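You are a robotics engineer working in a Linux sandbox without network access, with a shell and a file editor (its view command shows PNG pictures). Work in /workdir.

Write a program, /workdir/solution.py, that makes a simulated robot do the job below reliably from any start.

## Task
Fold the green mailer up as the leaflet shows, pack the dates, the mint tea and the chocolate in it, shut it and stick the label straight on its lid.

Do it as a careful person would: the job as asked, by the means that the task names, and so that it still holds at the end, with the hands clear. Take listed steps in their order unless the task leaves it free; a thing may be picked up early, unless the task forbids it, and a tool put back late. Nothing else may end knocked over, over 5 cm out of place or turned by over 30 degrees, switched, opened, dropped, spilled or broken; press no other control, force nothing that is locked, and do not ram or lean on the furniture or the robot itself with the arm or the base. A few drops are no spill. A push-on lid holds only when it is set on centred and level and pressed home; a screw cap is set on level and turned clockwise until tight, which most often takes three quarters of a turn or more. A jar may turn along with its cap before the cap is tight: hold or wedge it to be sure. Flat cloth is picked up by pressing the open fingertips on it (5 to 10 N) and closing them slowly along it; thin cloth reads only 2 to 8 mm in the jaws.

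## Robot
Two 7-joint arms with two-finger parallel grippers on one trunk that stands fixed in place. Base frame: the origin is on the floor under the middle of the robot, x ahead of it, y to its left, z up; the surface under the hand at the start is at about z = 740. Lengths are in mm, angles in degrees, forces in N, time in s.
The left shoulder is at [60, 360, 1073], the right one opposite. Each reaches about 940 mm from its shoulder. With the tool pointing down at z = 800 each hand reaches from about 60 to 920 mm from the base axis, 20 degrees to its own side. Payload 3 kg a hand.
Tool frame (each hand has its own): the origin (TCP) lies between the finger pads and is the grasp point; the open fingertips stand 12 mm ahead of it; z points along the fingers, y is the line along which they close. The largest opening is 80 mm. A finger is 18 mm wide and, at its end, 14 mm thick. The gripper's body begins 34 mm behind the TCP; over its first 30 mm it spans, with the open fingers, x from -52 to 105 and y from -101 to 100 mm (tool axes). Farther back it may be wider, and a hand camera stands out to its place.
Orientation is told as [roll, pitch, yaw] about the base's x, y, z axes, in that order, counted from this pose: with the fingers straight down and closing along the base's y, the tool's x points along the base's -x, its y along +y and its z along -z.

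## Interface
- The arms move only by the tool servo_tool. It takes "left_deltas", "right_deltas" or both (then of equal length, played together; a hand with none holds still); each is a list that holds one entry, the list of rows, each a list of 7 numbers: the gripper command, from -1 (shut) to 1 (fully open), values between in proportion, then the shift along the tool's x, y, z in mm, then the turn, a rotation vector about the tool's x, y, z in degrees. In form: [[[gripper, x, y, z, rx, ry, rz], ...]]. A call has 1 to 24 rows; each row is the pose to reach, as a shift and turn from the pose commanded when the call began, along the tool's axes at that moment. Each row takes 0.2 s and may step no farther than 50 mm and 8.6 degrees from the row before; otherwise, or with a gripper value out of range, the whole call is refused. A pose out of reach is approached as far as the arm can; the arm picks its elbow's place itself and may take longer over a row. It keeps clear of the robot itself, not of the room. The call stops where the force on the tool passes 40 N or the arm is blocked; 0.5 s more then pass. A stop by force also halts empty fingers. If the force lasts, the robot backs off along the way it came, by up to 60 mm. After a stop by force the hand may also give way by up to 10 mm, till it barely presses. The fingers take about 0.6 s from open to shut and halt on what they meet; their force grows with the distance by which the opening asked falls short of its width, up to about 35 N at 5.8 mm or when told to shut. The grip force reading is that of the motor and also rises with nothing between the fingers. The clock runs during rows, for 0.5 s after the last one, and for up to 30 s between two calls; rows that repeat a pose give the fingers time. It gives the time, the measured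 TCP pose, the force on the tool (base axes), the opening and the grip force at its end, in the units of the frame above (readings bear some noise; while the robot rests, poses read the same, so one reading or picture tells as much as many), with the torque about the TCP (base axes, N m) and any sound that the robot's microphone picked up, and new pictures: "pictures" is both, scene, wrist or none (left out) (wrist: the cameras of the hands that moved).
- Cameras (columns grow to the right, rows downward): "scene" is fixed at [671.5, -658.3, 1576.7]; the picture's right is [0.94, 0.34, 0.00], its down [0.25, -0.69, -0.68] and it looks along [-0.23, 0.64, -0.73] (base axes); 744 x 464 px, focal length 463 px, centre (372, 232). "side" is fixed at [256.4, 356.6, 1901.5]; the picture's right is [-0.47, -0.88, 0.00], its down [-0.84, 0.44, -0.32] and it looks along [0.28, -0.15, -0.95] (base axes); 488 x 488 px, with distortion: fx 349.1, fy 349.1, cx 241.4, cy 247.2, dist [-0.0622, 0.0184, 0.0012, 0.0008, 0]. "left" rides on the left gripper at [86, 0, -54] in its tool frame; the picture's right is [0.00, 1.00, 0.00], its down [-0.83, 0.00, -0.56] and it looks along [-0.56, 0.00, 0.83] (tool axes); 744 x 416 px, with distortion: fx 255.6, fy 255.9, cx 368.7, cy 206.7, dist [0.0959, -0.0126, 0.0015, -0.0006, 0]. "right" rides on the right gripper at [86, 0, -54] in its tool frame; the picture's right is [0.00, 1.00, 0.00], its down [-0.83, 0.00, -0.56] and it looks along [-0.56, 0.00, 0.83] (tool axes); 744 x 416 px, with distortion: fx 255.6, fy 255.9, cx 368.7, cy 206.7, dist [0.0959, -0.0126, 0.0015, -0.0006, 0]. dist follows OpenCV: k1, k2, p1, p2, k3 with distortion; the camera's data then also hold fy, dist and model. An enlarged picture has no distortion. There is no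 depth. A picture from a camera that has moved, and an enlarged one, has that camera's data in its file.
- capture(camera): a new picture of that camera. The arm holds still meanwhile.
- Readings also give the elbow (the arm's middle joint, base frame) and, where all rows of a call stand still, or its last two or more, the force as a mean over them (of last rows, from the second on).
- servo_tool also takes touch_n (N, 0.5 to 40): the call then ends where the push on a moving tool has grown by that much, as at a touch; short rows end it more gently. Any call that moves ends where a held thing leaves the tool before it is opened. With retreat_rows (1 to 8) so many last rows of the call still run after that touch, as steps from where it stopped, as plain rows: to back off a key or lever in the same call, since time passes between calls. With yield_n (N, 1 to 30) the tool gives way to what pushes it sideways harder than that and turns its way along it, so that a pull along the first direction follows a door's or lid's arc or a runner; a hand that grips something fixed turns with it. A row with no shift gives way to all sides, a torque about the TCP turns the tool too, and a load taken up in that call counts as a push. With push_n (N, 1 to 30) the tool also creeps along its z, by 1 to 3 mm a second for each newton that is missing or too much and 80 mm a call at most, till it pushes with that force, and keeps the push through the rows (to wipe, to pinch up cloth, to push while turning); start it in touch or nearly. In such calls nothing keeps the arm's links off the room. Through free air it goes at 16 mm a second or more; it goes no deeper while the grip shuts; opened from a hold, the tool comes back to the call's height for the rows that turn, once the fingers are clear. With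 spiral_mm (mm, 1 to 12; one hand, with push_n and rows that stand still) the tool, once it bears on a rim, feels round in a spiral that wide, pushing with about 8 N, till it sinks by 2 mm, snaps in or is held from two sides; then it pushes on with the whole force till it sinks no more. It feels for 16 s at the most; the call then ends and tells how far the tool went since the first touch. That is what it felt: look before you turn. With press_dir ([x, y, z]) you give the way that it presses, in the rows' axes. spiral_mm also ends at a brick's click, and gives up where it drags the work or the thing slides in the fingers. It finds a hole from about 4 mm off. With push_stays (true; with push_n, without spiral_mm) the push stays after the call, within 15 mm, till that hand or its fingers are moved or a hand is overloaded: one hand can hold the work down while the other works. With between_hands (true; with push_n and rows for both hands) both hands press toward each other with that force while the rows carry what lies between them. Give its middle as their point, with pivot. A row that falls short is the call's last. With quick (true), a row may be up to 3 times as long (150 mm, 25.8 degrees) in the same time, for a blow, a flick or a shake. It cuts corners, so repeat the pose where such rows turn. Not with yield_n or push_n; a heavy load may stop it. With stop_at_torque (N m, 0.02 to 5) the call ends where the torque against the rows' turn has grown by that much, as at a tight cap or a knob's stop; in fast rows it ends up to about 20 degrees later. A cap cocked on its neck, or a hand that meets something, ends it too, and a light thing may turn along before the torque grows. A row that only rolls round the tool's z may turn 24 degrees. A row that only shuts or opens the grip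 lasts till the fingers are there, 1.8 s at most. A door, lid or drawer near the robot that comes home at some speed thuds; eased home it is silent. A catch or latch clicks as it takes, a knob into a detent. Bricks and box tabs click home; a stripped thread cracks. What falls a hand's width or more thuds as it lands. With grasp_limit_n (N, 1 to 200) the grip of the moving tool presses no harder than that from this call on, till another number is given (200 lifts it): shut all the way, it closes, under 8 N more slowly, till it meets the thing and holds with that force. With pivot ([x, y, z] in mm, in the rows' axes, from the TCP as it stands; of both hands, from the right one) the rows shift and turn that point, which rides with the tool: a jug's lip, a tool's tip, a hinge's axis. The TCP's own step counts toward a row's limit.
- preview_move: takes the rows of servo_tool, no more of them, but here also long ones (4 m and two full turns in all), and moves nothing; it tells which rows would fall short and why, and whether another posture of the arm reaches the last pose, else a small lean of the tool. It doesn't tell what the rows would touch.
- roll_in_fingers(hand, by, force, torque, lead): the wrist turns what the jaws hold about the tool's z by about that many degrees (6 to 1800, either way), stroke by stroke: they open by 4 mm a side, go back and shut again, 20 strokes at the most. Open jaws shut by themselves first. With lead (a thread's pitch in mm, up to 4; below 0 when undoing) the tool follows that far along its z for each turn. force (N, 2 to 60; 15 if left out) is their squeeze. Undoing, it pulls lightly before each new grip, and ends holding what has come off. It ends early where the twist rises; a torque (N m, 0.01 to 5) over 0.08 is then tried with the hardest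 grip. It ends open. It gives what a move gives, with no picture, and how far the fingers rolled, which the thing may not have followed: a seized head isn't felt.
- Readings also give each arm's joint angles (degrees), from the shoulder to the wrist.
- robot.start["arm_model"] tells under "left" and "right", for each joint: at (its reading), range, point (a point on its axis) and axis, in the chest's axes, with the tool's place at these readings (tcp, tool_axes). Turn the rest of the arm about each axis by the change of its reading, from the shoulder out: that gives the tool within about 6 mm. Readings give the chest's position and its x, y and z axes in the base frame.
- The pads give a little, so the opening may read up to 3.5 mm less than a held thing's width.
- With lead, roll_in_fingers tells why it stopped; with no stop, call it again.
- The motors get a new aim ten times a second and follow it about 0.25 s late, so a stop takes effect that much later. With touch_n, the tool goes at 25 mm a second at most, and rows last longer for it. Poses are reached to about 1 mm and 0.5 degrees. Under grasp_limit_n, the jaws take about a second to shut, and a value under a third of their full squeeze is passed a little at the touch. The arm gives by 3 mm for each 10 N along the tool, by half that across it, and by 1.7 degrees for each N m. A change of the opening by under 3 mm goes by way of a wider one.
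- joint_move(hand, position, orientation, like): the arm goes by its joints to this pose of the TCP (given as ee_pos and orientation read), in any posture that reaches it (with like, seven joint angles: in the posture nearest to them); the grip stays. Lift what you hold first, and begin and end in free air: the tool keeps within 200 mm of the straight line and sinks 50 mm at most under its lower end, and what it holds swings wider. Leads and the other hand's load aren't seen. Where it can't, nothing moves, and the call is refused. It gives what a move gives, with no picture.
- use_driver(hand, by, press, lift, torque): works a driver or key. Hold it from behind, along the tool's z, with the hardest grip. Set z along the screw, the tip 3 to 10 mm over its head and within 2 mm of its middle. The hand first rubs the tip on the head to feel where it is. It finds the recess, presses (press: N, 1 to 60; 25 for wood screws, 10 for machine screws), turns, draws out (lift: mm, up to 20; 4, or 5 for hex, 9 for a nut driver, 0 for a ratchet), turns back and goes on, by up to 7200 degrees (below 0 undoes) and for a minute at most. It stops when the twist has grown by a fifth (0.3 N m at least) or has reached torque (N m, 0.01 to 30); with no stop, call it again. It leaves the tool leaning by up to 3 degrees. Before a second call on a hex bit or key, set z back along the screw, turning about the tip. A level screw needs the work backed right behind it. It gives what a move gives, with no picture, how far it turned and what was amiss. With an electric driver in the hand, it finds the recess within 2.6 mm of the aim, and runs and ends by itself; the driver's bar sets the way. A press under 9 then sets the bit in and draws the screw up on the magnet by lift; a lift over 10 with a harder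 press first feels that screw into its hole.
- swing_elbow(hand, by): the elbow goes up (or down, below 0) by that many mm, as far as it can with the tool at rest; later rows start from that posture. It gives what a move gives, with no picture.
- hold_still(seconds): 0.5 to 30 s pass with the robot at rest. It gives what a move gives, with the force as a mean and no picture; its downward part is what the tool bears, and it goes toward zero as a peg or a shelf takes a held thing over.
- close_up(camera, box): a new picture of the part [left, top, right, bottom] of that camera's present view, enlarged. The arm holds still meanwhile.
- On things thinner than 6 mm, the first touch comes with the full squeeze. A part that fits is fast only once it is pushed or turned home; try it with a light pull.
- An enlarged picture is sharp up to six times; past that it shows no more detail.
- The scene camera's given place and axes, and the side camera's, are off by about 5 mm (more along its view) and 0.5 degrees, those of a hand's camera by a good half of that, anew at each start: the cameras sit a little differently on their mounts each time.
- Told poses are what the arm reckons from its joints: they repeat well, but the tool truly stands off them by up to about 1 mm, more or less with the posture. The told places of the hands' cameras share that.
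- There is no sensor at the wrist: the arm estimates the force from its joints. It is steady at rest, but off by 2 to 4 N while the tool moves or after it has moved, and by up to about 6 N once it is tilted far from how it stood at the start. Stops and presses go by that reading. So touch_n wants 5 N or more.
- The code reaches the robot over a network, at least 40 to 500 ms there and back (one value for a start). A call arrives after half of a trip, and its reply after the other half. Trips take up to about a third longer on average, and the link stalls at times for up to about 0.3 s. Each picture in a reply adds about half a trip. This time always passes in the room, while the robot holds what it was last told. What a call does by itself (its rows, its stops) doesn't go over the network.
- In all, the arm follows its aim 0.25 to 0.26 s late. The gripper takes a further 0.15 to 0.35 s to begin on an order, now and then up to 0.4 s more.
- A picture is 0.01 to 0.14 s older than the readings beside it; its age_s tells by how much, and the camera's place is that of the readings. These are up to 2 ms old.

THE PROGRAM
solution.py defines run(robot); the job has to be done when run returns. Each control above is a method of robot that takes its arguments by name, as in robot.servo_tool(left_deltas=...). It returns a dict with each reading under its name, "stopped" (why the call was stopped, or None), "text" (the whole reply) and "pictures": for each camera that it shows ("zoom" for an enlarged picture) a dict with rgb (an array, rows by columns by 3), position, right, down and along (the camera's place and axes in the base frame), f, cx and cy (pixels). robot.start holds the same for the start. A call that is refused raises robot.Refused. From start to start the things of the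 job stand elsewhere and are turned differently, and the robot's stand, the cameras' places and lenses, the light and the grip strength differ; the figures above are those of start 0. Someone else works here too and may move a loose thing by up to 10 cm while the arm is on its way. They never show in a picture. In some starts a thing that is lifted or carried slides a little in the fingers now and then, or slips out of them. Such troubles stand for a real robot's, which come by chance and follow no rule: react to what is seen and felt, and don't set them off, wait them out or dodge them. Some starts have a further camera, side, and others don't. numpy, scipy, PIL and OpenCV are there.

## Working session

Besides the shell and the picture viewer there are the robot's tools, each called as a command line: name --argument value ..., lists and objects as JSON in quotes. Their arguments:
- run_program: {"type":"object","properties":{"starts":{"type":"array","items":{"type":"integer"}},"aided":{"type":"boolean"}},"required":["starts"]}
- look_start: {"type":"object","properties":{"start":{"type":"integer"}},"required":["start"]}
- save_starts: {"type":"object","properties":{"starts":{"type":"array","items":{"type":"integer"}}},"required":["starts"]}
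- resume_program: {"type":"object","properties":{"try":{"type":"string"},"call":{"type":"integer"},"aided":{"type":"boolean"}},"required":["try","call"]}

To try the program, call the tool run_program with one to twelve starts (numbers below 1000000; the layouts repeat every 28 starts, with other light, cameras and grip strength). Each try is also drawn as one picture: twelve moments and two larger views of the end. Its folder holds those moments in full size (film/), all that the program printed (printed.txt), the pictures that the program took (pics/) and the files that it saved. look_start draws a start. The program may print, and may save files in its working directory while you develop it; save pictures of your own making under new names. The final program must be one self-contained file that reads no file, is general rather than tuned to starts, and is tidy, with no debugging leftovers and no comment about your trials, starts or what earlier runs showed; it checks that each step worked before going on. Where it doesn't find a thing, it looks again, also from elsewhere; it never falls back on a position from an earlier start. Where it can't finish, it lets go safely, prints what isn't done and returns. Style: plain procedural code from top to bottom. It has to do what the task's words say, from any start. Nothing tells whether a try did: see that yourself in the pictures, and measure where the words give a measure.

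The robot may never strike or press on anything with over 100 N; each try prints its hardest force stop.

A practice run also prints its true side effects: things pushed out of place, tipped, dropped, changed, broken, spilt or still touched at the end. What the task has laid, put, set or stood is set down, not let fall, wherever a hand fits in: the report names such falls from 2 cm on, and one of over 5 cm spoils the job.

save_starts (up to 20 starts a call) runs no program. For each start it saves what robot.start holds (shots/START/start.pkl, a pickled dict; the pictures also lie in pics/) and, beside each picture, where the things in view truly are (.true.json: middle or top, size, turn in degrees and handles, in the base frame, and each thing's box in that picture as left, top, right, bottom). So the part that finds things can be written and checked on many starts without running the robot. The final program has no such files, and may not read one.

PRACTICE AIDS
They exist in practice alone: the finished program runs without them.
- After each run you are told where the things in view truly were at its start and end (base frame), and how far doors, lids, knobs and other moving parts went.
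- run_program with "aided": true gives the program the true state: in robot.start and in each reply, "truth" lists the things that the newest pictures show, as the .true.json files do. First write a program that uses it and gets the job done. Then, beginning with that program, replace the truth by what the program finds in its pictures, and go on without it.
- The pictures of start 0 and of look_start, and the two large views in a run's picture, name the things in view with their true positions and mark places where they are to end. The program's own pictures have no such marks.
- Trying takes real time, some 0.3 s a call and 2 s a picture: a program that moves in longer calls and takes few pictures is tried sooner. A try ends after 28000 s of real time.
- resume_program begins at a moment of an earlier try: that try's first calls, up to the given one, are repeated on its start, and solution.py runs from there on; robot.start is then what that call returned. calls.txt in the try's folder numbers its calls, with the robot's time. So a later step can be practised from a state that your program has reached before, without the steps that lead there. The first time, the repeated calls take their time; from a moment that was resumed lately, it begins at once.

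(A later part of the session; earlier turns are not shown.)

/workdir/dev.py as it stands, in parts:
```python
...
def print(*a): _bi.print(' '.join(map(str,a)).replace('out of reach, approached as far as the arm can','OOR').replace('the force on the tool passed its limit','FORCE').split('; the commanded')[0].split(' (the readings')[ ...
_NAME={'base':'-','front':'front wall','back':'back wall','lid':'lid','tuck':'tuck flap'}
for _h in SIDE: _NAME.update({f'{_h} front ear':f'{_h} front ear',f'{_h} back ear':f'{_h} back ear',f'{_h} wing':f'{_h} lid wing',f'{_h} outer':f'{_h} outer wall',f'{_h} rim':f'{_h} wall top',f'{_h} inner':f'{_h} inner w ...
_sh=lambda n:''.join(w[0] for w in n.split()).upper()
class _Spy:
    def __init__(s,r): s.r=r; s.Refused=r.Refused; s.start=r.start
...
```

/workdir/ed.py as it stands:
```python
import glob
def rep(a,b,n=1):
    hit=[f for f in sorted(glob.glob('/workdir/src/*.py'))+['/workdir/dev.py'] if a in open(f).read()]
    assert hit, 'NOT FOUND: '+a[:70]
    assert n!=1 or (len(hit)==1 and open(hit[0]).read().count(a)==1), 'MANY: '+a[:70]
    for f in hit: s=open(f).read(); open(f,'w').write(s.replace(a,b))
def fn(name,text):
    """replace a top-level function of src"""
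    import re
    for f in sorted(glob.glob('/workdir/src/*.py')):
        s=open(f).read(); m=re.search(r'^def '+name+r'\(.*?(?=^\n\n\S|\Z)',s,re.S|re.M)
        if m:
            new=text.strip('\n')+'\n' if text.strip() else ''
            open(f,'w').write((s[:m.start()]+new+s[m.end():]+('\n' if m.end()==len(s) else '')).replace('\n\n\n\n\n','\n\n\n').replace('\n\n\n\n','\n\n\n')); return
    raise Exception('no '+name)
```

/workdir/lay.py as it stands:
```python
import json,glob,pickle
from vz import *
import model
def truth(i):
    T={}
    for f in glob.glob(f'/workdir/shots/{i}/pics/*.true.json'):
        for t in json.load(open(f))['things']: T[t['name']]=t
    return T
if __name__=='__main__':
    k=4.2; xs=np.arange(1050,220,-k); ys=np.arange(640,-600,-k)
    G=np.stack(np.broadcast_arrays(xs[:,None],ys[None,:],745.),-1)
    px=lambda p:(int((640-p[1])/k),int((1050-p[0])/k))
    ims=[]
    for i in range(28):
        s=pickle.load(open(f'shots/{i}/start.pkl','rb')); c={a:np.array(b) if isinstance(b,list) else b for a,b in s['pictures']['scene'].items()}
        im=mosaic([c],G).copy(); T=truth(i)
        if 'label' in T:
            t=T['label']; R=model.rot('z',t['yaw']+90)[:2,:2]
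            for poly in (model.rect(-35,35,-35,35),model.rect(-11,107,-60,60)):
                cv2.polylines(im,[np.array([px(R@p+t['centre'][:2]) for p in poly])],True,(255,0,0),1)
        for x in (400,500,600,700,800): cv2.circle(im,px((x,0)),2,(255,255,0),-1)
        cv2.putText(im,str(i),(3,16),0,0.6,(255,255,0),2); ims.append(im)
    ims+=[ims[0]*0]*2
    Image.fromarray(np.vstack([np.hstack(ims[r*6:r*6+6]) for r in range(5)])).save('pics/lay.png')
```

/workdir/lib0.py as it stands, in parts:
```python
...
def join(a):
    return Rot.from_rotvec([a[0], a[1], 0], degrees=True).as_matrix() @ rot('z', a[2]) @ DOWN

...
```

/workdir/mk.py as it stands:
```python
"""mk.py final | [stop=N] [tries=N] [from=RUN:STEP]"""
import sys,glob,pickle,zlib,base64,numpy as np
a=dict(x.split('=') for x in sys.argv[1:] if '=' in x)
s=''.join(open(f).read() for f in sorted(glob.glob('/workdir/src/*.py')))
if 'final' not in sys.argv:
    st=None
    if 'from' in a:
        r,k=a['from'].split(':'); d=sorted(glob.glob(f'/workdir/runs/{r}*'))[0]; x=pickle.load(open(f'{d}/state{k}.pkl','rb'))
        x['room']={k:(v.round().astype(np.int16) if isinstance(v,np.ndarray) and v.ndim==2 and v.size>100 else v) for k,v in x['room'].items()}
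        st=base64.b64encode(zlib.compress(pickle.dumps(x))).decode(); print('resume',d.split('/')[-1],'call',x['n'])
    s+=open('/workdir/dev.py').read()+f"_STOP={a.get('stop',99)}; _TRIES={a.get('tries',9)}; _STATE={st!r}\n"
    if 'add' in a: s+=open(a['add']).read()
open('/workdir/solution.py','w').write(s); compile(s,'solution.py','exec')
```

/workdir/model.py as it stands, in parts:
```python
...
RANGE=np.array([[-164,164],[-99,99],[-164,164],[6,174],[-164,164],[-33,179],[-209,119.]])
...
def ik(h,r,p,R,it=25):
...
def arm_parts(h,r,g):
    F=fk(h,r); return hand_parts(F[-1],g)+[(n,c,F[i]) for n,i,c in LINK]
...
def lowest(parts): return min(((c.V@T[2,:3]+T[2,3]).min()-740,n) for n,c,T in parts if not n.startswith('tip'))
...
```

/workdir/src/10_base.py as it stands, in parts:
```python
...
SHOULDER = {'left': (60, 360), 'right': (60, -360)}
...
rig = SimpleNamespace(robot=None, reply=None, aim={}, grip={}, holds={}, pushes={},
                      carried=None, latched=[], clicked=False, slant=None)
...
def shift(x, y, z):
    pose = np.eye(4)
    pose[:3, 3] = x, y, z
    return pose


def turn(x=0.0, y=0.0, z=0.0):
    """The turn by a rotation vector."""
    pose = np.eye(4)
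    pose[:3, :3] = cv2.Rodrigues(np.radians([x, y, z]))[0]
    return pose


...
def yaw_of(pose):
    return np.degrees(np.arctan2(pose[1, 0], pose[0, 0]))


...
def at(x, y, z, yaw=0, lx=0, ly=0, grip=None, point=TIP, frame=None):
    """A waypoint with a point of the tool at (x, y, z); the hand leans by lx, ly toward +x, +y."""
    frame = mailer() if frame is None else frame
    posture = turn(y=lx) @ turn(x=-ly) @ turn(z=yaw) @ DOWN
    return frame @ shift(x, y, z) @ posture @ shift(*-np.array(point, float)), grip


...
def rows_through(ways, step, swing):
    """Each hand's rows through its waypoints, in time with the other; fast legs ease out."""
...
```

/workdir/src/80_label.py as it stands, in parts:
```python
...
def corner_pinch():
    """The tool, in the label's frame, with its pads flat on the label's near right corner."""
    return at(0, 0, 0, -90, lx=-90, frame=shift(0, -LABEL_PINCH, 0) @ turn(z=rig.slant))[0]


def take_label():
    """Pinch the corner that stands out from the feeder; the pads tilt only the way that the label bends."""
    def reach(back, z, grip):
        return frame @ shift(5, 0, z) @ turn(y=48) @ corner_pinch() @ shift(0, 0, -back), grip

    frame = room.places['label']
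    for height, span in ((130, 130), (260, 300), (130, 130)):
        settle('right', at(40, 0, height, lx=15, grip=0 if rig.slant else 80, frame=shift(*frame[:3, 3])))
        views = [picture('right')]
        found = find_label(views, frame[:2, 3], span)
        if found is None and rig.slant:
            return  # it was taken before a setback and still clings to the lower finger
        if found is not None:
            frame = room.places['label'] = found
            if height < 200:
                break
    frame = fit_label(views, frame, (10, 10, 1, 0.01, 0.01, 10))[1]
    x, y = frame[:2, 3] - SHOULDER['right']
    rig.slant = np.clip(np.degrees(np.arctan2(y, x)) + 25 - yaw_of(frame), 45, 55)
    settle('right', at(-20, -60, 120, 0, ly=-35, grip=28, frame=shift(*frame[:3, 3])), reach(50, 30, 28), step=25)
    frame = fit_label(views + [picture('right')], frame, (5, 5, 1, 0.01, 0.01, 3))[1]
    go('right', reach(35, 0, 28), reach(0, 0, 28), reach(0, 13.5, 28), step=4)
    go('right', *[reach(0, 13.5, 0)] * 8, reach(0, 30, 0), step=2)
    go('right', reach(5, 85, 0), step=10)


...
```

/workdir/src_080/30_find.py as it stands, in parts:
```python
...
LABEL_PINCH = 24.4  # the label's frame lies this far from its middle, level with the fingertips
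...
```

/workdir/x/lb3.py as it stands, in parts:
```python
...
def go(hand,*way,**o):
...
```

```bash
cd /workdir && grep -H LAB runs/089*/log.txt | cut -c1-330; cat src/30_find.py
```

```text
runs/089_start14/log.txt:LAB 0,0:[-8, -1]t0[0, 19] 6,0:[-1, 0]t5[0, 22] 12,0:[0, 1]t6[0, 23] 18,0:[-2, 1]t6[0, 25] 18,2:[-2, 1]t11[0, 27] 18,4:[-2, 0]t13[0, 29]
runs/089_start14/log.txt:LAB 18,6:[-1, -1]t16[0, 31] 18,8:[-1, 0]t17[0, 33] 18,10:[-2, 2]t20[0, 35] 18,12:[-1, 0]t22[0, 37] 18,14:[-2, 0]t25[0, 39] 18,16:[-2, 0]t27[0, 41]
runs/089_start2/log.txt:LAB 0,0:[0, 0]t5[0, 20] 10,0:[1, 0]t5[0, 22] 20,0:[0, 0]t6[0, 25] 30,0:[1, 1]t7[0, 26] 30,2:[1, 1]t12[0, 28] 30,4:[1, 1]t14[0, 30]
runs/089_start2/log.txt:LAB 30,6:[1, 1]t17[0, 32] 30,8:[2, 1]t19[0, 34] 30,10:[2, 1]t21[0, 36] 30,12:[1, 1]t24[0, 38] 30,14:[1, 2]t26[0, 40] 30,16:[1, 1]t29[0, 42]
runs/089_start6/log.txt:LAB 0,0:[-9, 4]t0[0, 18] 13,0:[-11, 2]t0[0, 22] 27,0:[-11, 3]t0[0, 24] 40,0:[-13, 4]t0[0, 24] 40,2:[-13, 2]t0[0, 25] 40,4:[-7, -2]t1[1, 26]
runs/089_start6/log.txt:LAB 40,6:[-3, -5]t2[3, 29] 40,8:[-1, -7]t3[3, 30] 40,10:[-1, 3]t20[0, 35] 40,12:[0, 3]t22[0, 36] 40,14:[-1, 2]t24[0, 39] 40,16:[-1, 2]t27[0, 41]

# ---------------------------------------------------------------- finding things

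GOODS = {'dates': (120, 45), 'mint tea': (110, 46), 'chocolate': (120, 42)}
GOODS_HEIGHT = 16
BOARD_HEIGHT = 9
LABEL_SIZE = 70
FEEDER_HEIGHT = 75
LABEL_SHIFT = [f'label {name}' for name in ('x', 'y', 'z', 'roll', 'pitch', 'yaw')]
LABEL_PINCH = 24.4  # the label's frame lies this far from its middle, level with the fingertips


def label_poses(values):
    offset = [values[name] for name in LABEL_SHIFT]
    return np.array([values['label'] @ shift(*offset[:3]) @ turn(*offset[3:])])


LABEL = make_sheet({'label': rectangle(LABEL_PINCH - 35, LABEL_PINCH + 35, -35, 35)}, 0, 3)
LABEL.poses, LABEL.colour = label_poses, 'white'


def grid(xs, ys, z=0.0):
    return np.stack(np.broadcast_arrays(np.reshape(xs, (-1, 1)), np.reshape(ys, (1, -1)), float(z)), axis=-1)


def search(views, values, span, swing):
    """The mailer's pose at which the pictures are green inside of its outline and not around it."""
    poses = panel_poses(values)
    probes = np.concatenate([placed(poses, BOX.owner, BOX.points + out * BOX.normals)
                             for out in (-25, -10, 10, 25)])[::13]
    signs = [np.where(crossings(BOX, poses, camera(view)[:3, 3], probes)[0].min(axis=0) < 0, 1, -1) for view in views]
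    steps = np.arange(-span, span + 1, 15)
    shifts = grid(steps, steps).reshape(-1, 1, 3)
    trials = []
    for yaw in np.arange(-swing, swing + 1, 6):
        points = out_of(mailer(values) @ turn(z=yaw), into(mailer(values), probes)) + shifts
        merit = 0
        for view, sign in zip(views, signs):
            pixels = project(view, points)
            merit += ((sample(view, 'green', pixels) - 0.3) * in_picture(view, pixels)) @ sign
        trials.append((merit.max(), *shifts[merit.argmax(), 0, :2], yaw))
    _, x, y, yaw = max(trials)
    return {**values, 'x': values['x'] + x, 'y': values['y'] + y, 'yaw': wrap(values['yaw'] + yaw)}


def scan(views, values, name, low, high):
    """The angle of one fold that explains the most borders."""
    trials = []
    for angle in np.arange(low, high + 1, 3.0):
        hits, counts = agreement(BOX, views, {**values, name: angle}, 5)
        trials.append((hits.sum() - 0.3 * counts.sum() - 0.04 * abs(angle - values[name]), angle))
    return max(trials)[1]


def measure(views, values, doubts):
    """Fit the mailer; `doubts` gives the range of each fold that may have changed."""
    spread = {**{name: 2 for name in FOLDS if name not in rig.latched}, 'x': 20, 'y': 20, 'yaw': 8,
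              **dict.fromkeys(SEAT['left'][:3] + SEAT['right'][:3], 0.7)}
    for reaches in ((24, 16, 10, 6), (12, 8, 5, 3)):
        for name, (low, high) in doubts.items():
            values = {**values, name: scan(views, values, name, low, high)}
            spread[name] = np.clip(high - low, 0.01, 10)
        values = fit(BOX, views, values, spread, reaches)
    hits, counts = agreement(BOX, views, values, 3)
    return SimpleNamespace(values={name: values[name] for name in (*PANELS, 'x', 'y', 'yaw')},
                           merit=2 * hits.sum() - counts.sum(), quality=hits.sum() / max(counts.sum(), 60),
                           misfits=[name for name, hit, count in zip(PANELS, hits, counts) if hit < 0.6 * count - 2])


def look(doubts=None, thorough=False):
    """Measure the mailer anew with both cameras; a thorough look also searches for folds that do not fit."""
    views, doubts = [picture(hand) for hand in SIDE], doubts or {}
    best = measure(views, known, doubts)
    if best.quality < 0.75:
        other = measure(views, search(views, known, 120, 30), doubts)
        best = other if other.merit > best.merit + 12 else best
    if thorough and best.misfits:
        suspects = {*best.misfits, *[PANELS[name][0] for name in best.misfits]} - set(rig.latched)
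        other = measure(views, known | best.values, {name: FOLDS[name] for name in FOLDS if name in suspects})
        best = other if other.merit > best.merit + 12 else best
    if best.quality < 0.5:
        raise Setback('the mailer does not look as it should')
    known.update(best.values)


def find_patch(views, colour, size, heights, centre, span):
    """The rectangle of a size that shows a colour best at all heights: its merit and its frame."""
    cell = span / 100
    steps = np.arange(-100, 101) * cell
    votes, chances = 0, 1e-3
    for view in views:
        layers = [grid(centre[0] + steps, centre[1] + steps, known['z'] + height) for height in heights]
        seen = in_sight(view, layers[-1]) / np.linalg.norm(layers[-1] - view.pose[:3, 3], axis=-1) ** 4 * 1e12
        votes += seen * np.min([sample(view, colour, project(view, points)) for points in layers], axis=0)
        chances += seen
    mask = cv2.morphologyEx(votes / chances, cv2.MORPH_CLOSE, disc(5 / cell))
    near = steps[abs(steps) < size[0] * 0.7 + 12]
    trials = []
    for yaw in range(0, 180, 2):
        outside = (abs(into(turn(z=yaw), grid(near, near))[..., :2]) - np.divide(size, 2)).max(axis=-1)
        inside = np.clip(0.5 - outside / cell, 0, 1)
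        around = (outside < 12) - inside
        merit = cv2.filter2D(mask, -1, inside / inside.sum() - around / around.sum(), borderType=cv2.BORDER_REPLICATE)
        trials.append((merit.max(), *steps[list(np.unravel_index(merit.argmax(), merit.shape))], yaw))
    merit, x, y, yaw = max(trials)
    return merit, shift(centre[0] + x, centre[1] + y, known['z'] + heights[0]) @ turn(z=yaw)


def find_good(views, name, centre, span, floor=BOARD_HEIGHT):
    """The frame under the middle of a good, with x along it, or None."""
    merit, frame = find_patch(views, name, GOODS[name], (floor, floor + GOODS_HEIGHT), centre, span)
    return frame if merit > 0.4 else None


def find_label(views, centre, span):
    """The frame of the label at the feeder's height, with x away from the robot, or None."""
    merit, frame = find_patch(views, 'white', (LABEL_SIZE, LABEL_SIZE), [FEEDER_HEIGHT], centre, span)
    if merit < 0.4:
        return None
    return shift(*frame[:3, 3]) @ turn(z=wrap(yaw_of(frame), 0, 90)) @ shift(-LABEL_PINCH, 0, 0)


def fit_label(views, frame, spread):
    """The label's offset from the frame where it should be, and its own frame."""
    values = {**known, 'label': frame, **dict.fromkeys(LABEL_SHIFT, 0.0)}
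    values = fit(LABEL, views, values, dict(zip(LABEL_SHIFT, spread)), (24, 16, 10, 6, 4, 3))
    hits, counts = agreement(LABEL, views, values, 3)
    if hits[0] < 0.5 * max(counts[0], 40):
        raise Setback('the label is not where it should be')
    return [values[name] for name in LABEL_SHIFT], label_poses(values)[0]


def disc(radius):
    return cv2.getStructuringElement(cv2.MORPH_ELLIPSE, (2 * round(radius) + 1,) * 2)


def look_down(frame, x, y, z, yaw, lx, ly):
    """Pictures from both hands, held at mirrored poses."""
    move({hand: [at(x, s * y, z, -s * yaw, lx, s * ly, 80, frame=frame)] for hand, s in SIDE.items()}, wait=3)
    return [picture(hand) for hand in SIDE]


def survey(attempt):
    """Find all things, and on the flat mailer measure how the hands' cameras truly sit."""
    known.update(dict.fromkeys([*PANELS, *SEAT['left'], *SEAT['right']], 0.0), x=520.0, y=0.0, z=TABLE_Z, yaw=0.0)
    high = look_down(mailer(), -60 + 50 * attempt, 330 - 60 * attempt, 340, 0, 20, 0)
    high += look_down(mailer(), 20, 170, 320, 0, 5, 0)
    known.update(fit(BOX, high, search(high, known, 240, 180), {'x': 30, 'y': 30, 'yaw': 10}))
    over = shift(np.clip(known['x'], 470, 560), known['y'] / 2, TABLE_Z)
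    near = look_down(over, 0, 130, 230, 90, 0, 0) + look_down(over, -40, 150, 190, 0, -5, 15)
    spread = {'x': 30, 'y': 30, 'z': 0.5, 'yaw': 10}
    for hand in SIDE:
        spread.update(zip(SEAT[hand], (3, 3, 4, 0.4, 0.4, 0.4)))
    known.update(fit(BOX, high + near, known, spread, (16, 10, 6, 4, 3, 2)))
    for view in high + near:
        hits, counts = agreement(BOX, [view], known)
        if hits.sum() < 0.6 * counts.sum():
            raise Setback('the flat mailer was not found')
    room.places = {name: find_good(high, name, (550, 200), 500) for name in GOODS}
    room.places['label'] = find_label(high, (550, -300), 400)
    for name, frame in room.places.items():
        if frame is None:
            raise Setback(f'the {name} was not found')
    map_room(high + near)
```

```bash
cd /workdir && cat > /tmp/e.py <<'E'
exec(open('/workdir/ed.py').read())
rep('''    def reach(back, z, grip):
        return frame @ shift(5, 0, z) @ turn(y=48) @ corner_pinch() @ shift(0, 0, -back), grip
''','''    def reach(back, z, grip, peel=0, lift=0):
        peeled = frame @ shift(17.4, 0, lift) @ turn(y=peel)  # about the feeder's edge
        return peeled @ shift(-12.4, 0, z) @ turn(y=48) @ corner_pinch() @ shift(0, 0, -back), grip
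''')
rep('''    go('right', *[reach(0, 13.5, 0)] * 8, reach(0, 30, 0), step=2)
''','''    go('right', *[reach(0, 13.5, 0)] * 8, reach(0, 13.5, 0, 20), reach(0, 13.5, 0, 20, 18), step=1.5, swing=4)
''')
E
python3 /tmp/e.py
cat > x/lbik2.py <<'E'
import sys; sys.path.insert(0,'/workdir')
exec(open('/workdir/ld.py').read())
import model
from lay import truth
def CP(s): return at(0,0,0,-90,lx=-90,frame=shift(0,-LABEL_PINCH,0)@turn(z=s))[0]
for pe in (0,20):
    res=[]
    for i in range(28):
        T=truth(i)['label']; F=shift(*T['centre'])@turn(z=T['yaw']+90)@shift(-LABEL_PINCH,0,0)
        x,y=F[:2,3]-SHOULDER['right']; sl=np.clip(np.degrees(np.arctan2(y,x))+25-yaw_of(F),45,55)
        reach=lambda b,z,p=0,l=0: (F@shift(17.4,0,l)@turn(y=p)@shift(-12.4,0,z)@turn(y=48)@CP(sl)@shift(0,0,-b),None)
        rig.aim['right']=at(460,-240,920,frame=np.eye(4),ly=-15)[0]; rig.grip['right']=0
        q=model.ik('right',[10,0,0,140,0,45,0],rig.aim['right'][:3,3],rig.aim['right'][:3,:3],80)[0]
        P=shift(*F[:3,3]); M=shift(470,-30,740)
        rows=rows_through({'right':[at(40,0,130,lx=15,frame=P),at(-20,-60,120,0,ly=-35,frame=P),reach(50,30),reach(35,0),reach(0,0),reach(0,13.5),reach(0,13.5,pe),reach(0,13.5,pe,18),reach(5,85),(M@shift(4,-15,173)@turn(y=48)@CP(sl),None)]},25,8)['right']
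        Q=[];E=[];L=[]
        for p,_ in rows:
            q,ep,er=model.ik('right',q,p[:3,3],p[:3,:3]); Q.append(q); E.append(ep+er); L.append(model.lowest(model.arm_parts('right',q,34)))
        Q=np.array(Q); m=np.minimum(Q-model.RANGE[:,0],model.RANGE[:,1]-Q).min(0)
        res.append((round(m.min()),f'j{m.argmin()+1}',i,round(max(E),1),round(min(L)[0]),min(L)[1],round(Q[:,3].min())))
    print(pe,*[' '.join(map(str,r)) for r in sorted(res)[:5]],'low',min(r[4] for r in res),'j4min',min(r[6] for r in res),'err',max(r[3] for r in res),sep=' | ')
E
python3 x/lbik2.py
```

```text
0 | 3 j4 24 0.0 24 body 140 | 7 j4 5 0.0 25 body 135 | 7 j4 18 0.0 18 body 124 | 9 j4 8 0.0 25 body 145 | 11 j4 1 0.0 25 body 142 | low | 18 | j4min | 97 | err | 0.0
20 | 3 j4 24 0.0 24 body 140 | 7 j4 5 0.0 25 body 135 | 7 j4 18 0.0 18 body 124 | 9 j4 8 0.0 25 body 145 | 11 j4 1 0.0 25 body 142 | low | 18 | j4min | 97 | err | 0.0
```

```bash
cd /workdir && python3 mk.py && python3 -c "
import random
random.seed(90)
print([28*random.randrange(2000,35000)+l for l in (23,24,25,26,27,18,5,8,16,22,0,21)])"; python3 t_mock.py 3 2>&1 | tail -3
```

```text
[429739, 226096, 938697, 624510, 707167, 884090, 618693, 541780, 952156, 556662, 734496, 192325]
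    rig.reply = rig.robot.swing_elbow(hand=hand, by=200)
                ^^^^^^^^^^^^^^^^^^^^^
AttributeError: 'Mock' object has no attribute 'swing_elbow'
```

run_program --starts '[429739,226096,938697,624510,707167,884090,618693,541780,952156,556662,734496,192325]' --aided true

```text
start 429739: the program ran to its end; ended at 1171 s after 566 calls; force stops 0; side effects: none; picture: runs/090_start429739/film.png
truly, at the start (base frame, mm): green mailer middle [551.0, -90.0, 741.0], turned -124.0 degrees; dates middle [479.0, 438.0, 757.0], turned 29.0 degrees; green mailer inside top [554.0, -92.0, 743.0], turned -124.0 degrees; mint tea middle [520.0, 364.0, 757.0], turned 29.0 degrees; chocolate middle [561.0, 289.0, 757.0], turned 29.0 degrees; label middle [520.0, -434.0, 815.0], turned -96.0 degrees; green mailer right back ear middle [553.0, -240.0, 741.0], turned to 0.0 degrees (shut 90.0, open 0.0); green mailer right outer wall middle [472.0, -205.0, 741.0], turned to -0.0 degrees (shut 90.0, open 0.0); green mailer back wall middle [624.0, -139.0, 741.0], turned to -0.0 degrees (shut 90.0, open 0.0); green mailer right wall top middle [449.0, -238.0, 741.0], turned to 0.0 degrees (shut 90.0, open 0.0); beige work board middle [520.0, 364.0, 744.0], turned 29.0 degrees; green mailer right front ear middle [410.0, -142.0, 741.0], turned to -0.0 degrees (shut 90.0, open 0.0); green mailer right lid wing middle [627.0, -286.0, 741.0], turned to 0.0 degrees (shut 90.0, open 0.0); green mailer front wall middle [478.0, -40.0, 741.0], turned to -0.0 degrees (shut 90.0, open 0.0); green mailer lid middle [695.0, -188.0, 741.0], turned to -0.0 degrees (shut 90.0, open 0.0); green mailer right inner wall middle [427.0, -270.0, 741.0], turned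 to 0.0 degrees (shut 90.0, open 0.0)
truly, at the end (base frame, mm): green mailer middle [470.0, -57.0, 741.0], turned -91.0 degrees; dates middle [475.0, -54.0, 751.0], turned -90.0 degrees; green mailer inside top [474.0, -57.0, 743.0], turned -91.0 degrees; mint tea middle [473.0, -57.0, 767.0], turned -91.0 degrees; label middle [471.0, -74.0, 814.0], turned -92.0 degrees; green mailer right wall top middle [469.0, -157.0, 814.0], turned to 94.5 degrees (shut 90.0, open 0.0); green mailer left wall top middle [472.0, 43.0, 815.0], turned to 87.3 degrees (shut 90.0, open 0.0); green mailer right outer wall middle [469.0, -161.0, 778.0], turned to 89.7 degrees (shut 90.0, open 0.0); green mailer left outer wall middle [472.0, 46.0, 778.0], turned to 89.6 degrees (shut 90.0, open 0.0); green mailer right front ear middle [437.0, -157.0, 778.0], turned to 89.4 degrees (shut 90.0, open 0.0); green mailer left front ear middle [440.0, 43.0, 778.0], turned to 89.4 degrees (shut 90.0, open 0.0); green mailer right lid wing middle [472.0, -147.0, 786.0], turned to 95.5 degrees (shut 90.0, open 0.0); green mailer left lid wing middle [474.0, 33.0, 785.0], turned to 94.7 degrees (shut 90.0, open 0.0); green mailer right inner wall middle [469.0, -154.0, 778.0], turned to 84.9 degrees (shut 90.0, open 0.0); green mailer left inner wall middle [471.0, 39.0, 779.0], turned to 92.2 degrees (shut 90.0, open 0.0); green mailer right back ear middle [497.0, -158.0, 776.0], turned to 89.5 degrees (shut 90.0, open 0.0)
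truly, parts that move: green mailer right back ear turns from 90 (shut) to 0 (open) degrees: 0 at the start, -27.8 to 146.5 on the way, 89.5 at the end; green mailer right outer wall turns from 90 (shut) to 0 (open) degrees: -0 at the start, -0 to 90.4 on the way, 89.7 at the end; green mailer back wall turns from 90 (shut) to 0 (open) degrees: -0 at the start, -0 to 148.2 on the way, 91.1 at the end; green mailer right wall top turns from 90 (shut) to 0 (open) degrees: 0 at the start, 0 to 94.9 on the way, 94.5 at the end; green mailer right front ear turns from 90 (shut) to 0 (open) degrees: -0 at the start, -15.8 to 149.2 on the way, 89.4 at the end; green mailer right lid wing turns from 90 (shut) to 0 (open) degrees: 0 at the start, -0.1 to 163.1 on the way, 95.5 at the end; green mailer front wall turns from 90 (shut) to 0 (open) degrees: -0 at the start, -0 to 143.7 on the way, 84.8 at the end; green mailer lid turns from 90 (shut) to 0 (open) degrees: -0 at the start, -94.1 to 92.9 on the way, 91.6 at the end

start 226096: the program ran to its end; ended at 1055 s after 500 calls; force stops 0; side effects: none; picture: runs/090_start226096/film.png
truly, at the start (base frame, mm): green mailer middle [406.0, -34.0, 741.0], turned -116.0 degrees; dates middle [592.0, 343.0, 757.0], turned -110.0 degrees; green mailer inside top [410.0, -35.0, 743.0], turned -116.0 degrees; mint tea middle [512.0, 373.0, 757.0], turned -110.0 degrees; chocolate middle [432.0, 402.0, 757.0], turned -110.0 degrees; label middle [453.0, -409.0, 815.0], turned -117.0 degrees; green mailer tuck flap middle [637.0, -147.0, 741.0], turned to -0.0 degrees (shut 90.0, open 0.0); green mailer lid middle [563.0, -111.0, 741.0], turned to -0.0 degrees (shut 90.0, open 0.0); green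 mailer right lid wing middle [510.0, -217.0, 741.0], turned to 0.0 degrees (shut 90.0, open 0.0); beige work board middle [512.0, 373.0, 744.0], turned -110.0 degrees; green mailer left lid wing middle [615.0, -4.0, 741.0], turned to 0.0 degrees (shut 90.0, open 0.0); green mailer back wall middle [486.0, -73.0, 741.0], turned to -0.0 degrees (shut 90.0, open 0.0); green mailer right back ear middle [430.0, -182.0, 741.0], turned to 0.0 degrees (shut 90.0, open 0.0); green mailer left back ear middle [538.0, 38.0, 741.0], turned to 0.0 degrees (shut 90.0, open 0.0); label feeder middle [495.0, -431.0, 777.0], turned -117.0 degrees; green mailer left inner wall middle [503.0, 163.0, 741.0], turned to 0.0 degrees (shut 90.0, open 0.0)
truly, at the end (base frame, mm): green mailer middle [447.0, 5.0, 741.0], turned -90.0 degrees; dates middle [453.0, 8.0, 751.0], turned -90.0 degrees; green mailer inside top [451.0, 5.0, 743.0], turned -90.0 degrees; mint tea middle [453.0, 5.0, 767.0], turned -90.0 degrees; chocolate middle [452.0, 5.0, 783.0], turned -90.0 degrees; label middle [447.0, -12.0, 814.0], turned -91.0 degrees; green mailer right wall top middle [447.0, -95.0, 814.0], turned to 94.5 degrees (shut 90.0, open 0.0); green mailer left wall top middle [448.0, 105.0, 815.0], turned to 86.0 degrees (shut 90.0, open 0.0); green mailer right outer wall middle [447.0, -98.0, 778.0], turned to 89.7 degrees (shut 90.0, open 0.0); green mailer left outer wall middle [448.0, 109.0, 778.0], turned to 89.6 degrees (shut 90.0, open 0.0); green mailer right front ear middle [415.0, -95.0, 778.0], turned to 89.4 degrees (shut 90.0, open 0.0); green mailer right lid wing middle [450.0, -85.0, 785.0], turned to 94.6 degrees (shut 90.0, open 0.0); green mailer left front ear middle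 [416.0, 105.0, 778.0], turned to 89.4 degrees (shut 90.0, open 0.0); green mailer left lid wing middle [450.0, 95.0, 785.0], turned to 93.9 degrees (shut 90.0, open 0.0); green mailer right inner wall middle [447.0, -91.0, 778.0], turned to 85.0 degrees (shut 90.0, open 0.0); green mailer left inner wall middle [448.0, 102.0, 779.0], turned to 93.4 degrees (shut 90.0, open 0.0)
truly, parts that move: green mailer tuck flap turns from 90 (shut) to 0 (open) degrees: -0 at the start, -0.6 to 99.5 on the way, 87.9 at the end; green mailer lid turns from 90 (shut) to 0 (open) degrees: -0 at the start, -94.2 to 93.8 on the way, 91.6 at the end; green mailer right lid wing turns from 90 (shut) to 0 (open) degrees: 0 at the start, 0 to 161.6 on the way, 94.6 at the end; green mailer left lid wing turns from 90 (shut) to 0 (open) degrees: 0 at the start, -4.1 to 162.6 on the way, 93.9 at the end; green mailer back wall turns from 90 (shut) to 0 (open) degrees: -0 at the start, -0 to 148.1 on the way, 91.1 at the end; green mailer right back ear turns from 90 (shut) to 0 (open) degrees: 0 at the start, -27.8 to 150.1 on the way, 89.5 at the end; green mailer left back ear turns from 90 (shut) to 0 (open) degrees: 0 at the start, -27.8 to 144.7 on the way, 89.5 at the end; green mailer left inner wall turns from 90 (shut) to 0 (open) degrees: 0 at the start, -0.1 to 109.6 on the way, 93.4 at the end

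start 938697: the program ran to its end; ended at 1041 s after 500 calls; force stops 0; side effects: none; picture: runs/090_start938697/film.png
truly, at the start (base frame, mm): green mailer middle [501.0, -42.0, 741.0], turned -93.0 degrees; dates middle [560.0, 454.0, 757.0], turned 14.0 degrees; green mailer inside top [505.0, -42.0, 743.0], turned -93.0 degrees; mint tea middle [581.0, 372.0, 757.0], turned 14.0 degrees; chocolate middle [601.0, 289.0, 757.0], turned 14.0 degrees; label middle [585.0, -425.0, 815.0], turned -108.0 degrees; beige work board middle [581.0, 372.0, 744.0], turned 14.0 degrees; green mailer right outer wall middle [493.0, -182.0, 741.0], turned to -0.0 degrees (shut 90.0, open 0.0); green mailer right wall top middle [491.0, -222.0, 741.0], turned to 0.0 degrees (shut 90.0, open 0.0); green mailer right front ear middle [408.0, -160.0, 741.0], turned to -0.0 degrees (shut 90.0, open 0.0); green mailer right inner wall middle [489.0, -260.0, 741.0], turned to 0.0 degrees (shut 90.0, open 0.0); green mailer right back ear middle [581.0, -170.0, 741.0], turned to 0.0 degrees (shut 90.0, open 0.0); green mailer left inner wall middle [514.0, 176.0, 741.0], turned to 0.0 degrees (shut 90.0, open 0.0); green mailer front wall middle [414.0, -37.0, 741.0], turned to -0.0 degrees (shut 90.0, open 0.0); green mailer back wall middle [590.0, -47.0, 741.0], turned to -0.0 degrees (shut 90.0, open 0.0); green mailer right lid wing middle [668.0, -171.0, 741.0], turned to 0.0 degrees (shut 90.0, open 0.0)
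truly, at the end (base frame, mm): green mailer middle [498.0, -44.0, 741.0], turned -92.0 degrees; green mailer inside top [502.0, -44.0, 743.0], turned -92.0 degrees; mint tea middle [503.0, -41.0, 767.0], turned -92.0 degrees; chocolate middle [502.0, -42.0, 783.0], turned -92.0 degrees; label middle [496.0, -60.0, 814.0], turned -94.0 degrees; green mailer left wall top middle [502.0, 56.0, 815.0], turned to 85.6 degrees (shut 90.0, open 0.0); green mailer right wall top middle [495.0, -144.0, 814.0], turned to 94.4 degrees (shut 90.0, open 0.0); green mailer left outer wall middle [502.0, 60.0, 778.0], turned to 89.6 degrees (shut 90.0, open 0.0); green mailer right outer wall middle [494.0, -147.0, 778.0], turned to 89.7 degrees (shut 90.0, open 0.0); green mailer left front ear middle [470.0, 58.0, 778.0], turned to 89.4 degrees (shut 90.0, open 0.0); green mailer right front ear middle [463.0, -143.0, 778.0], turned to 89.4 degrees (shut 90.0, open 0.0); green mailer left lid wing middle [504.0, 46.0, 785.0], turned to 94.2 degrees (shut 90.0, open 0.0); green mailer right lid wing middle [497.0, -134.0, 785.0], turned to 94.7 degrees (shut 90.0, open 0.0); green mailer left inner wall middle [501.0, 53.0, 779.0], turned to 93.8 degrees (shut 90.0, open 0.0); green mailer right inner wall middle [495.0, -140.0, 778.0], turned to 85.0 degrees (shut 90.0, open 0.0); green mailer left back ear middle [530.0, 55.0, 776.0], turned to 89.5 degrees (shut 90.0, open 0.0)
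truly, parts that move: green mailer right outer wall turns from 90 (shut) to 0 (open) degrees: -0 at the start, -0 to 90.4 on the way, 89.7 at the end; green mailer right wall top turns from 90 (shut) to 0 (open) degrees: 0 at the start, 0 to 95 on the way, 94.4 at the end; green mailer right front ear turns from 90 (shut) to 0 (open) degrees: -0 at the start, -18.8 to 149.6 on the way, 89.4 at the end; green mailer right inner wall turns from 90 (shut) to 0 (open) degrees: 0 at the start, 0 to 110.3 on the way, 85 at the end; green mailer right back ear turns from 90 (shut) to 0 (open) degrees: 0 at the start, -27.8 to 151.4 on the way, 89.8 at the end; green mailer left inner wall turns from 90 (shut) to 0 (open) degrees: 0 at the start, -0.1 to 110.2 on the way, 93.8 at the end; green mailer front wall turns from 90 (shut) to 0 (open) degrees: -0 at the start, -0 to 144.9 on the way, 84.8 at the end; green mailer back wall turns from 90 (shut) to 0 (open) degrees: -0 at the start, -0 to 147.7 on the way, 91.1 at the end

start 624510: the program ran to its end; ended at 766 s after 352 calls; force stops 3, the hardest at 40 N; side effects: none; picture: runs/090_start624510/film.png
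truly, at the start (base frame, mm): green mailer middle [502.0, 25.0, 741.0], turned -66.0 degrees; dates middle [592.0, 597.0, 757.0], turned -11.0 degrees; green mailer inside top [506.0, 27.0, 743.0], turned -66.0 degrees; mint tea middle [576.0, 514.0, 757.0], turned -11.0 degrees; chocolate middle [559.0, 430.0, 757.0], turned -11.0 degrees; label middle [573.0, -310.0, 815.0], turned -74.0 degrees; green mailer right front ear middle [474.0, -123.0, 741.0], turned to -0.0 degrees (shut 90.0, open 0.0); green mailer front wall middle [422.0, -11.0, 741.0], turned to -0.0 degrees (shut 90.0, open 0.0); green mailer right outer wall middle [560.0, -103.0, 741.0], turned to -0.0 degrees (shut 90.0, open 0.0); green mailer right wall top middle [576.0, -139.0, 741.0], turned to 0.0 degrees (shut 90.0, open 0.0); green mailer right back ear middle [631.0, -51.0, 741.0], turned to 0.0 degrees (shut 90.0, open 0.0); green mailer right inner wall middle [592.0, -174.0, 741.0], turned to 0.0 degrees (shut 90.0, open 0.0); green mailer back wall middle [582.0, 61.0, 741.0], turned to -0.0 degrees (shut 90.0, open 0.0); green mailer left front ear middle [373.0, 101.0, 741.0], turned to -0.0 degrees (shut 90.0, open 0.0); green mailer left outer wall middle [444.0, 152.0, 741.0], turned to -0.0 degrees (shut 90.0, open 0.0); label feeder middle [619.0, -297.0, 777.0], turned -74.0 degrees
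truly, at the end (base frame, mm): green mailer middle [486.0, 53.0, 741.0], turned -99.0 degrees; dates middle [592.0, 597.0, 757.0], turned -11.0 degrees; green mailer inside top [490.0, 52.0, 743.0], turned -99.0 degrees; mint tea middle [576.0, 514.0, 757.0], turned -11.0 degrees; chocolate middle [559.0, 430.0, 757.0], turned -11.0 degrees; label middle [573.0, -309.0, 815.0], turned -75.0 degrees; green mailer right lid wing middle [528.0, -52.0, 869.0], turned to 79.2 degrees (shut 90.0, open 0.0); green mailer left lid wing middle [586.0, 157.0, 858.0], turned to 1.0 degrees (shut 90.0, open 0.0); green mailer left wall top middle [502.0, 152.0, 815.0], turned to 83.3 degrees (shut 90.0, open 0.0); green mailer right wall top middle [470.0, -46.0, 815.0], turned to 80.1 degrees (shut 90.0, open 0.0); green mailer left outer wall middle [502.0, 155.0, 778.0], turned to 89.6 degrees (shut 90.0, open 0.0); green mailer right outer wall middle [469.0, -49.0, 778.0], turned to 89.7 degrees (shut 90.0, open 0.0); green mailer left front ear middle [472.0, 157.0, 778.0], turned to 89.4 degrees (shut 90.0, open 0.0); green mailer right front ear middle [440.0, -41.0, 778.0], turned to 89.4 degrees (shut 90.0, open 0.0); green mailer left inner wall middle [501.0, 148.0, 780.0], turned to 96.1 degrees (shut 90.0, open 0.0); green mailer right inner wall middle [470.0, -42.0, 780.0], turned to 99.2 degrees (shut 90.0, open 0.0)
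truly, parts that move: green mailer right front ear turns from 90 (shut) to 0 (open) degrees: -0 at the start, -15 to 146.6 on the way, 89.4 at the end; green mailer front wall turns from 90 (shut) to 0 (open) degrees: -0 at the start, -0 to 143.6 on the way, 87.3 at the end; green mailer right outer wall turns from 90 (shut) to 0 (open) degrees: -0 at the start, -0 to 90.3 on the way, 89.7 at the end; green mailer right wall top turns from 90 (shut) to 0 (open) degrees: 0 at the start, 0 to 88.5 on the way, 80.1 at the end; green mailer right back ear turns from 90 (shut) to 0 (open) degrees: 0 at the start, -27.8 to 146.1 on the way, 89.4 at the end; green mailer right inner wall turns from 90 (shut) to 0 (open) degrees: 0 at the start, 0 to 118 on the way, 99.2 at the end; green mailer back wall turns from 90 (shut) to 0 (open) degrees: -0 at the start, -0 to 148.2 on the way, 82 at the end; green mailer left front ear turns from 90 (shut) to 0 (open) degrees: -0 at the start, -15 to 147.1 on the way, 89.4 at the end

start 707167: the program ran to its end; ended at 1111 s after 524 calls; force stops 1, the hardest at 40 N; side effects: none; picture: runs/090_start707167/film.png
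truly, at the start (base frame, mm): green mailer middle [525.0, -3.0, 741.0], turned -74.0 degrees; dates middle [472.0, 378.0, 757.0], turned 105.0 degrees; green mailer inside top [528.0, -2.0, 743.0], turned -74.0 degrees; mint tea middle [554.0, 401.0, 757.0], turned 105.0 degrees; chocolate middle [636.0, 423.0, 757.0], turned 105.0 degrees; label middle [566.0, -367.0, 815.0], turned -102.0 degrees; green mailer left inner wall middle [464.0, 207.0, 741.0], turned to 0.0 degrees (shut 90.0, open 0.0); beige work board middle [554.0, 401.0, 744.0], turned 105.0 degrees; green mailer left wall top middle [475.0, 170.0, 741.0], turned to 0.0 degrees (shut 90.0, open 0.0); green mailer left outer wall middle [486.0, 132.0, 741.0], turned to -0.0 degrees (shut 90.0, open 0.0); green mailer left back ear middle [574.0, 139.0, 741.0], turned to 0.0 degrees (shut 90.0, open 0.0); green mailer right wall top middle [574.0, -176.0, 741.0], turned to 0.0 degrees (shut 90.0, open 0.0); green mailer right inner wall middle [585.0, -213.0, 741.0], turned to 0.0 degrees (shut 90.0, open 0.0); green mailer left front ear middle [408.0, 91.0, 741.0], turned to -0.0 degrees (shut 90.0, open 0.0); green mailer right back ear middle [642.0, -97.0, 741.0], turned to 0.0 degrees (shut 90.0, open 0.0); green mailer right outer wall middle [563.0, -137.0, 741.0], turned to -0.0 degrees (shut 90.0, open 0.0)
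truly, at the end (base frame, mm): green mailer middle [480.0, 67.0, 741.0], turned -95.0 degrees; dates middle [485.0, 72.0, 751.0], turned 85.0 degrees; green mailer inside top [484.0, 67.0, 743.0], turned -95.0 degrees; mint tea middle [485.0, 68.0, 767.0], turned 85.0 degrees; chocolate middle [485.0, 68.0, 783.0], turned 84.0 degrees; label middle [476.0, 51.0, 814.0], turned -97.0 degrees; green mailer right wall top middle [470.0, -33.0, 814.0], turned to 94.5 degrees (shut 90.0, open 0.0); green mailer left wall top middle [489.0, 167.0, 815.0], turned to 85.9 degrees (shut 90.0, open 0.0); green mailer right outer wall middle [470.0, -36.0, 778.0], turned to 89.7 degrees (shut 90.0, open 0.0); green mailer right front ear middle [438.0, -30.0, 778.0], turned to 89.4 degrees (shut 90.0, open 0.0); green mailer left outer wall middle [489.0, 170.0, 778.0], turned to 89.6 degrees (shut 90.0, open 0.0); green mailer right lid wing middle [473.0, -23.0, 785.0], turned to 93.7 degrees (shut 90.0, open 0.0); green mailer left front ear middle [457.0, 170.0, 778.0], turned to 89.4 degrees (shut 90.0, open 0.0); green mailer right inner wall middle [470.0, -29.0, 778.0], turned to 85.0 degrees (shut 90.0, open 0.0); green mailer left lid wing middle [491.0, 156.0, 785.0], turned to 94.3 degrees (shut 90.0, open 0.0); green mailer left inner wall middle [489.0, 163.0, 779.0], turned to 93.5 degrees (shut 90.0, open 0.0)
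truly, parts that move: green mailer left inner wall turns from 90 (shut) to 0 (open) degrees: 0 at the start, -0.1 to 113 on the way, 93.5 at the end; green mailer left wall top turns from 90 (shut) to 0 (open) degrees: 0 at the start, -0.6 to 89.7 on the way, 85.9 at the end; green mailer left outer wall turns from 90 (shut) to 0 (open) degrees: -0 at the start, -0 to 90.3 on the way, 89.6 at the end; green mailer left back ear turns from 90 (shut) to 0 (open) degrees: 0 at the start, -28 to 144.9 on the way, 89.5 at the end; green mailer right wall top turns from 90 (shut) to 0 (open) degrees: 0 at the start, 0 to 94.6 on the way, 94.5 at the end; green mailer right inner wall turns from 90 (shut) to 0 (open) degrees: 0 at the start, 0 to 110.6 on the way, 85 at the end; green mailer left front ear turns from 90 (shut) to 0 (open) degrees: -0 at the start, -16.4 to 149.1 on the way, 89.4 at the end; green mailer right back ear turns from 90 (shut) to 0 (open) degrees: 0 at the start, -28 to 147.9 on the way, 89.5 at the end

start 884090: the program ran to its end; ended at 1130 s after 553 calls; force stops 2, the hardest at 40 N; side effects: none; picture: runs/090_start884090/film.png
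truly, at the start (base frame, mm): green mailer middle [475.0, 122.0, 741.0], turned -63.0 degrees; dates middle [484.0, 504.0, 757.0], turned 66.0 degrees; green mailer inside top [479.0, 124.0, 743.0], turned -63.0 degrees; mint tea middle [562.0, 469.0, 757.0], turned 66.0 degrees; chocolate middle [639.0, 434.0, 757.0], turned 66.0 degrees; label middle [528.0, -293.0, 815.0], turned -127.0 degrees; green mailer right back ear middle [608.0, 53.0, 741.0], turned to 0.0 degrees (shut 90.0, open 0.0); green mailer right inner wall middle [576.0, -72.0, 741.0], turned to 0.0 degrees (shut 90.0, open 0.0); green mailer right wall top middle [558.0, -38.0, 741.0], turned to 0.0 degrees (shut 90.0, open 0.0); green mailer right lid wing middle [684.0, 96.0, 741.0], turned to 0.0 degrees (shut 90.0, open 0.0); green mailer right outer wall middle [539.0, -2.0, 741.0], turned to -0.0 degrees (shut 90.0, open 0.0); green mailer left inner wall middle [374.0, 316.0, 741.0], turned to 0.0 degrees (shut 90.0, open 0.0); beige work board middle [562.0, 469.0, 744.0], turned 66.0 degrees; green mailer left wall top middle [392.0, 282.0, 741.0], turned to -0.0 degrees (shut 90.0, open 0.0); green mailer left back ear middle [495.0, 271.0, 741.0], turned to 0.0 degrees (shut 90.0, open 0.0); green mailer back wall middle [553.0, 163.0, 741.0], turned to -0.0 degrees (shut 90.0, open 0.0)
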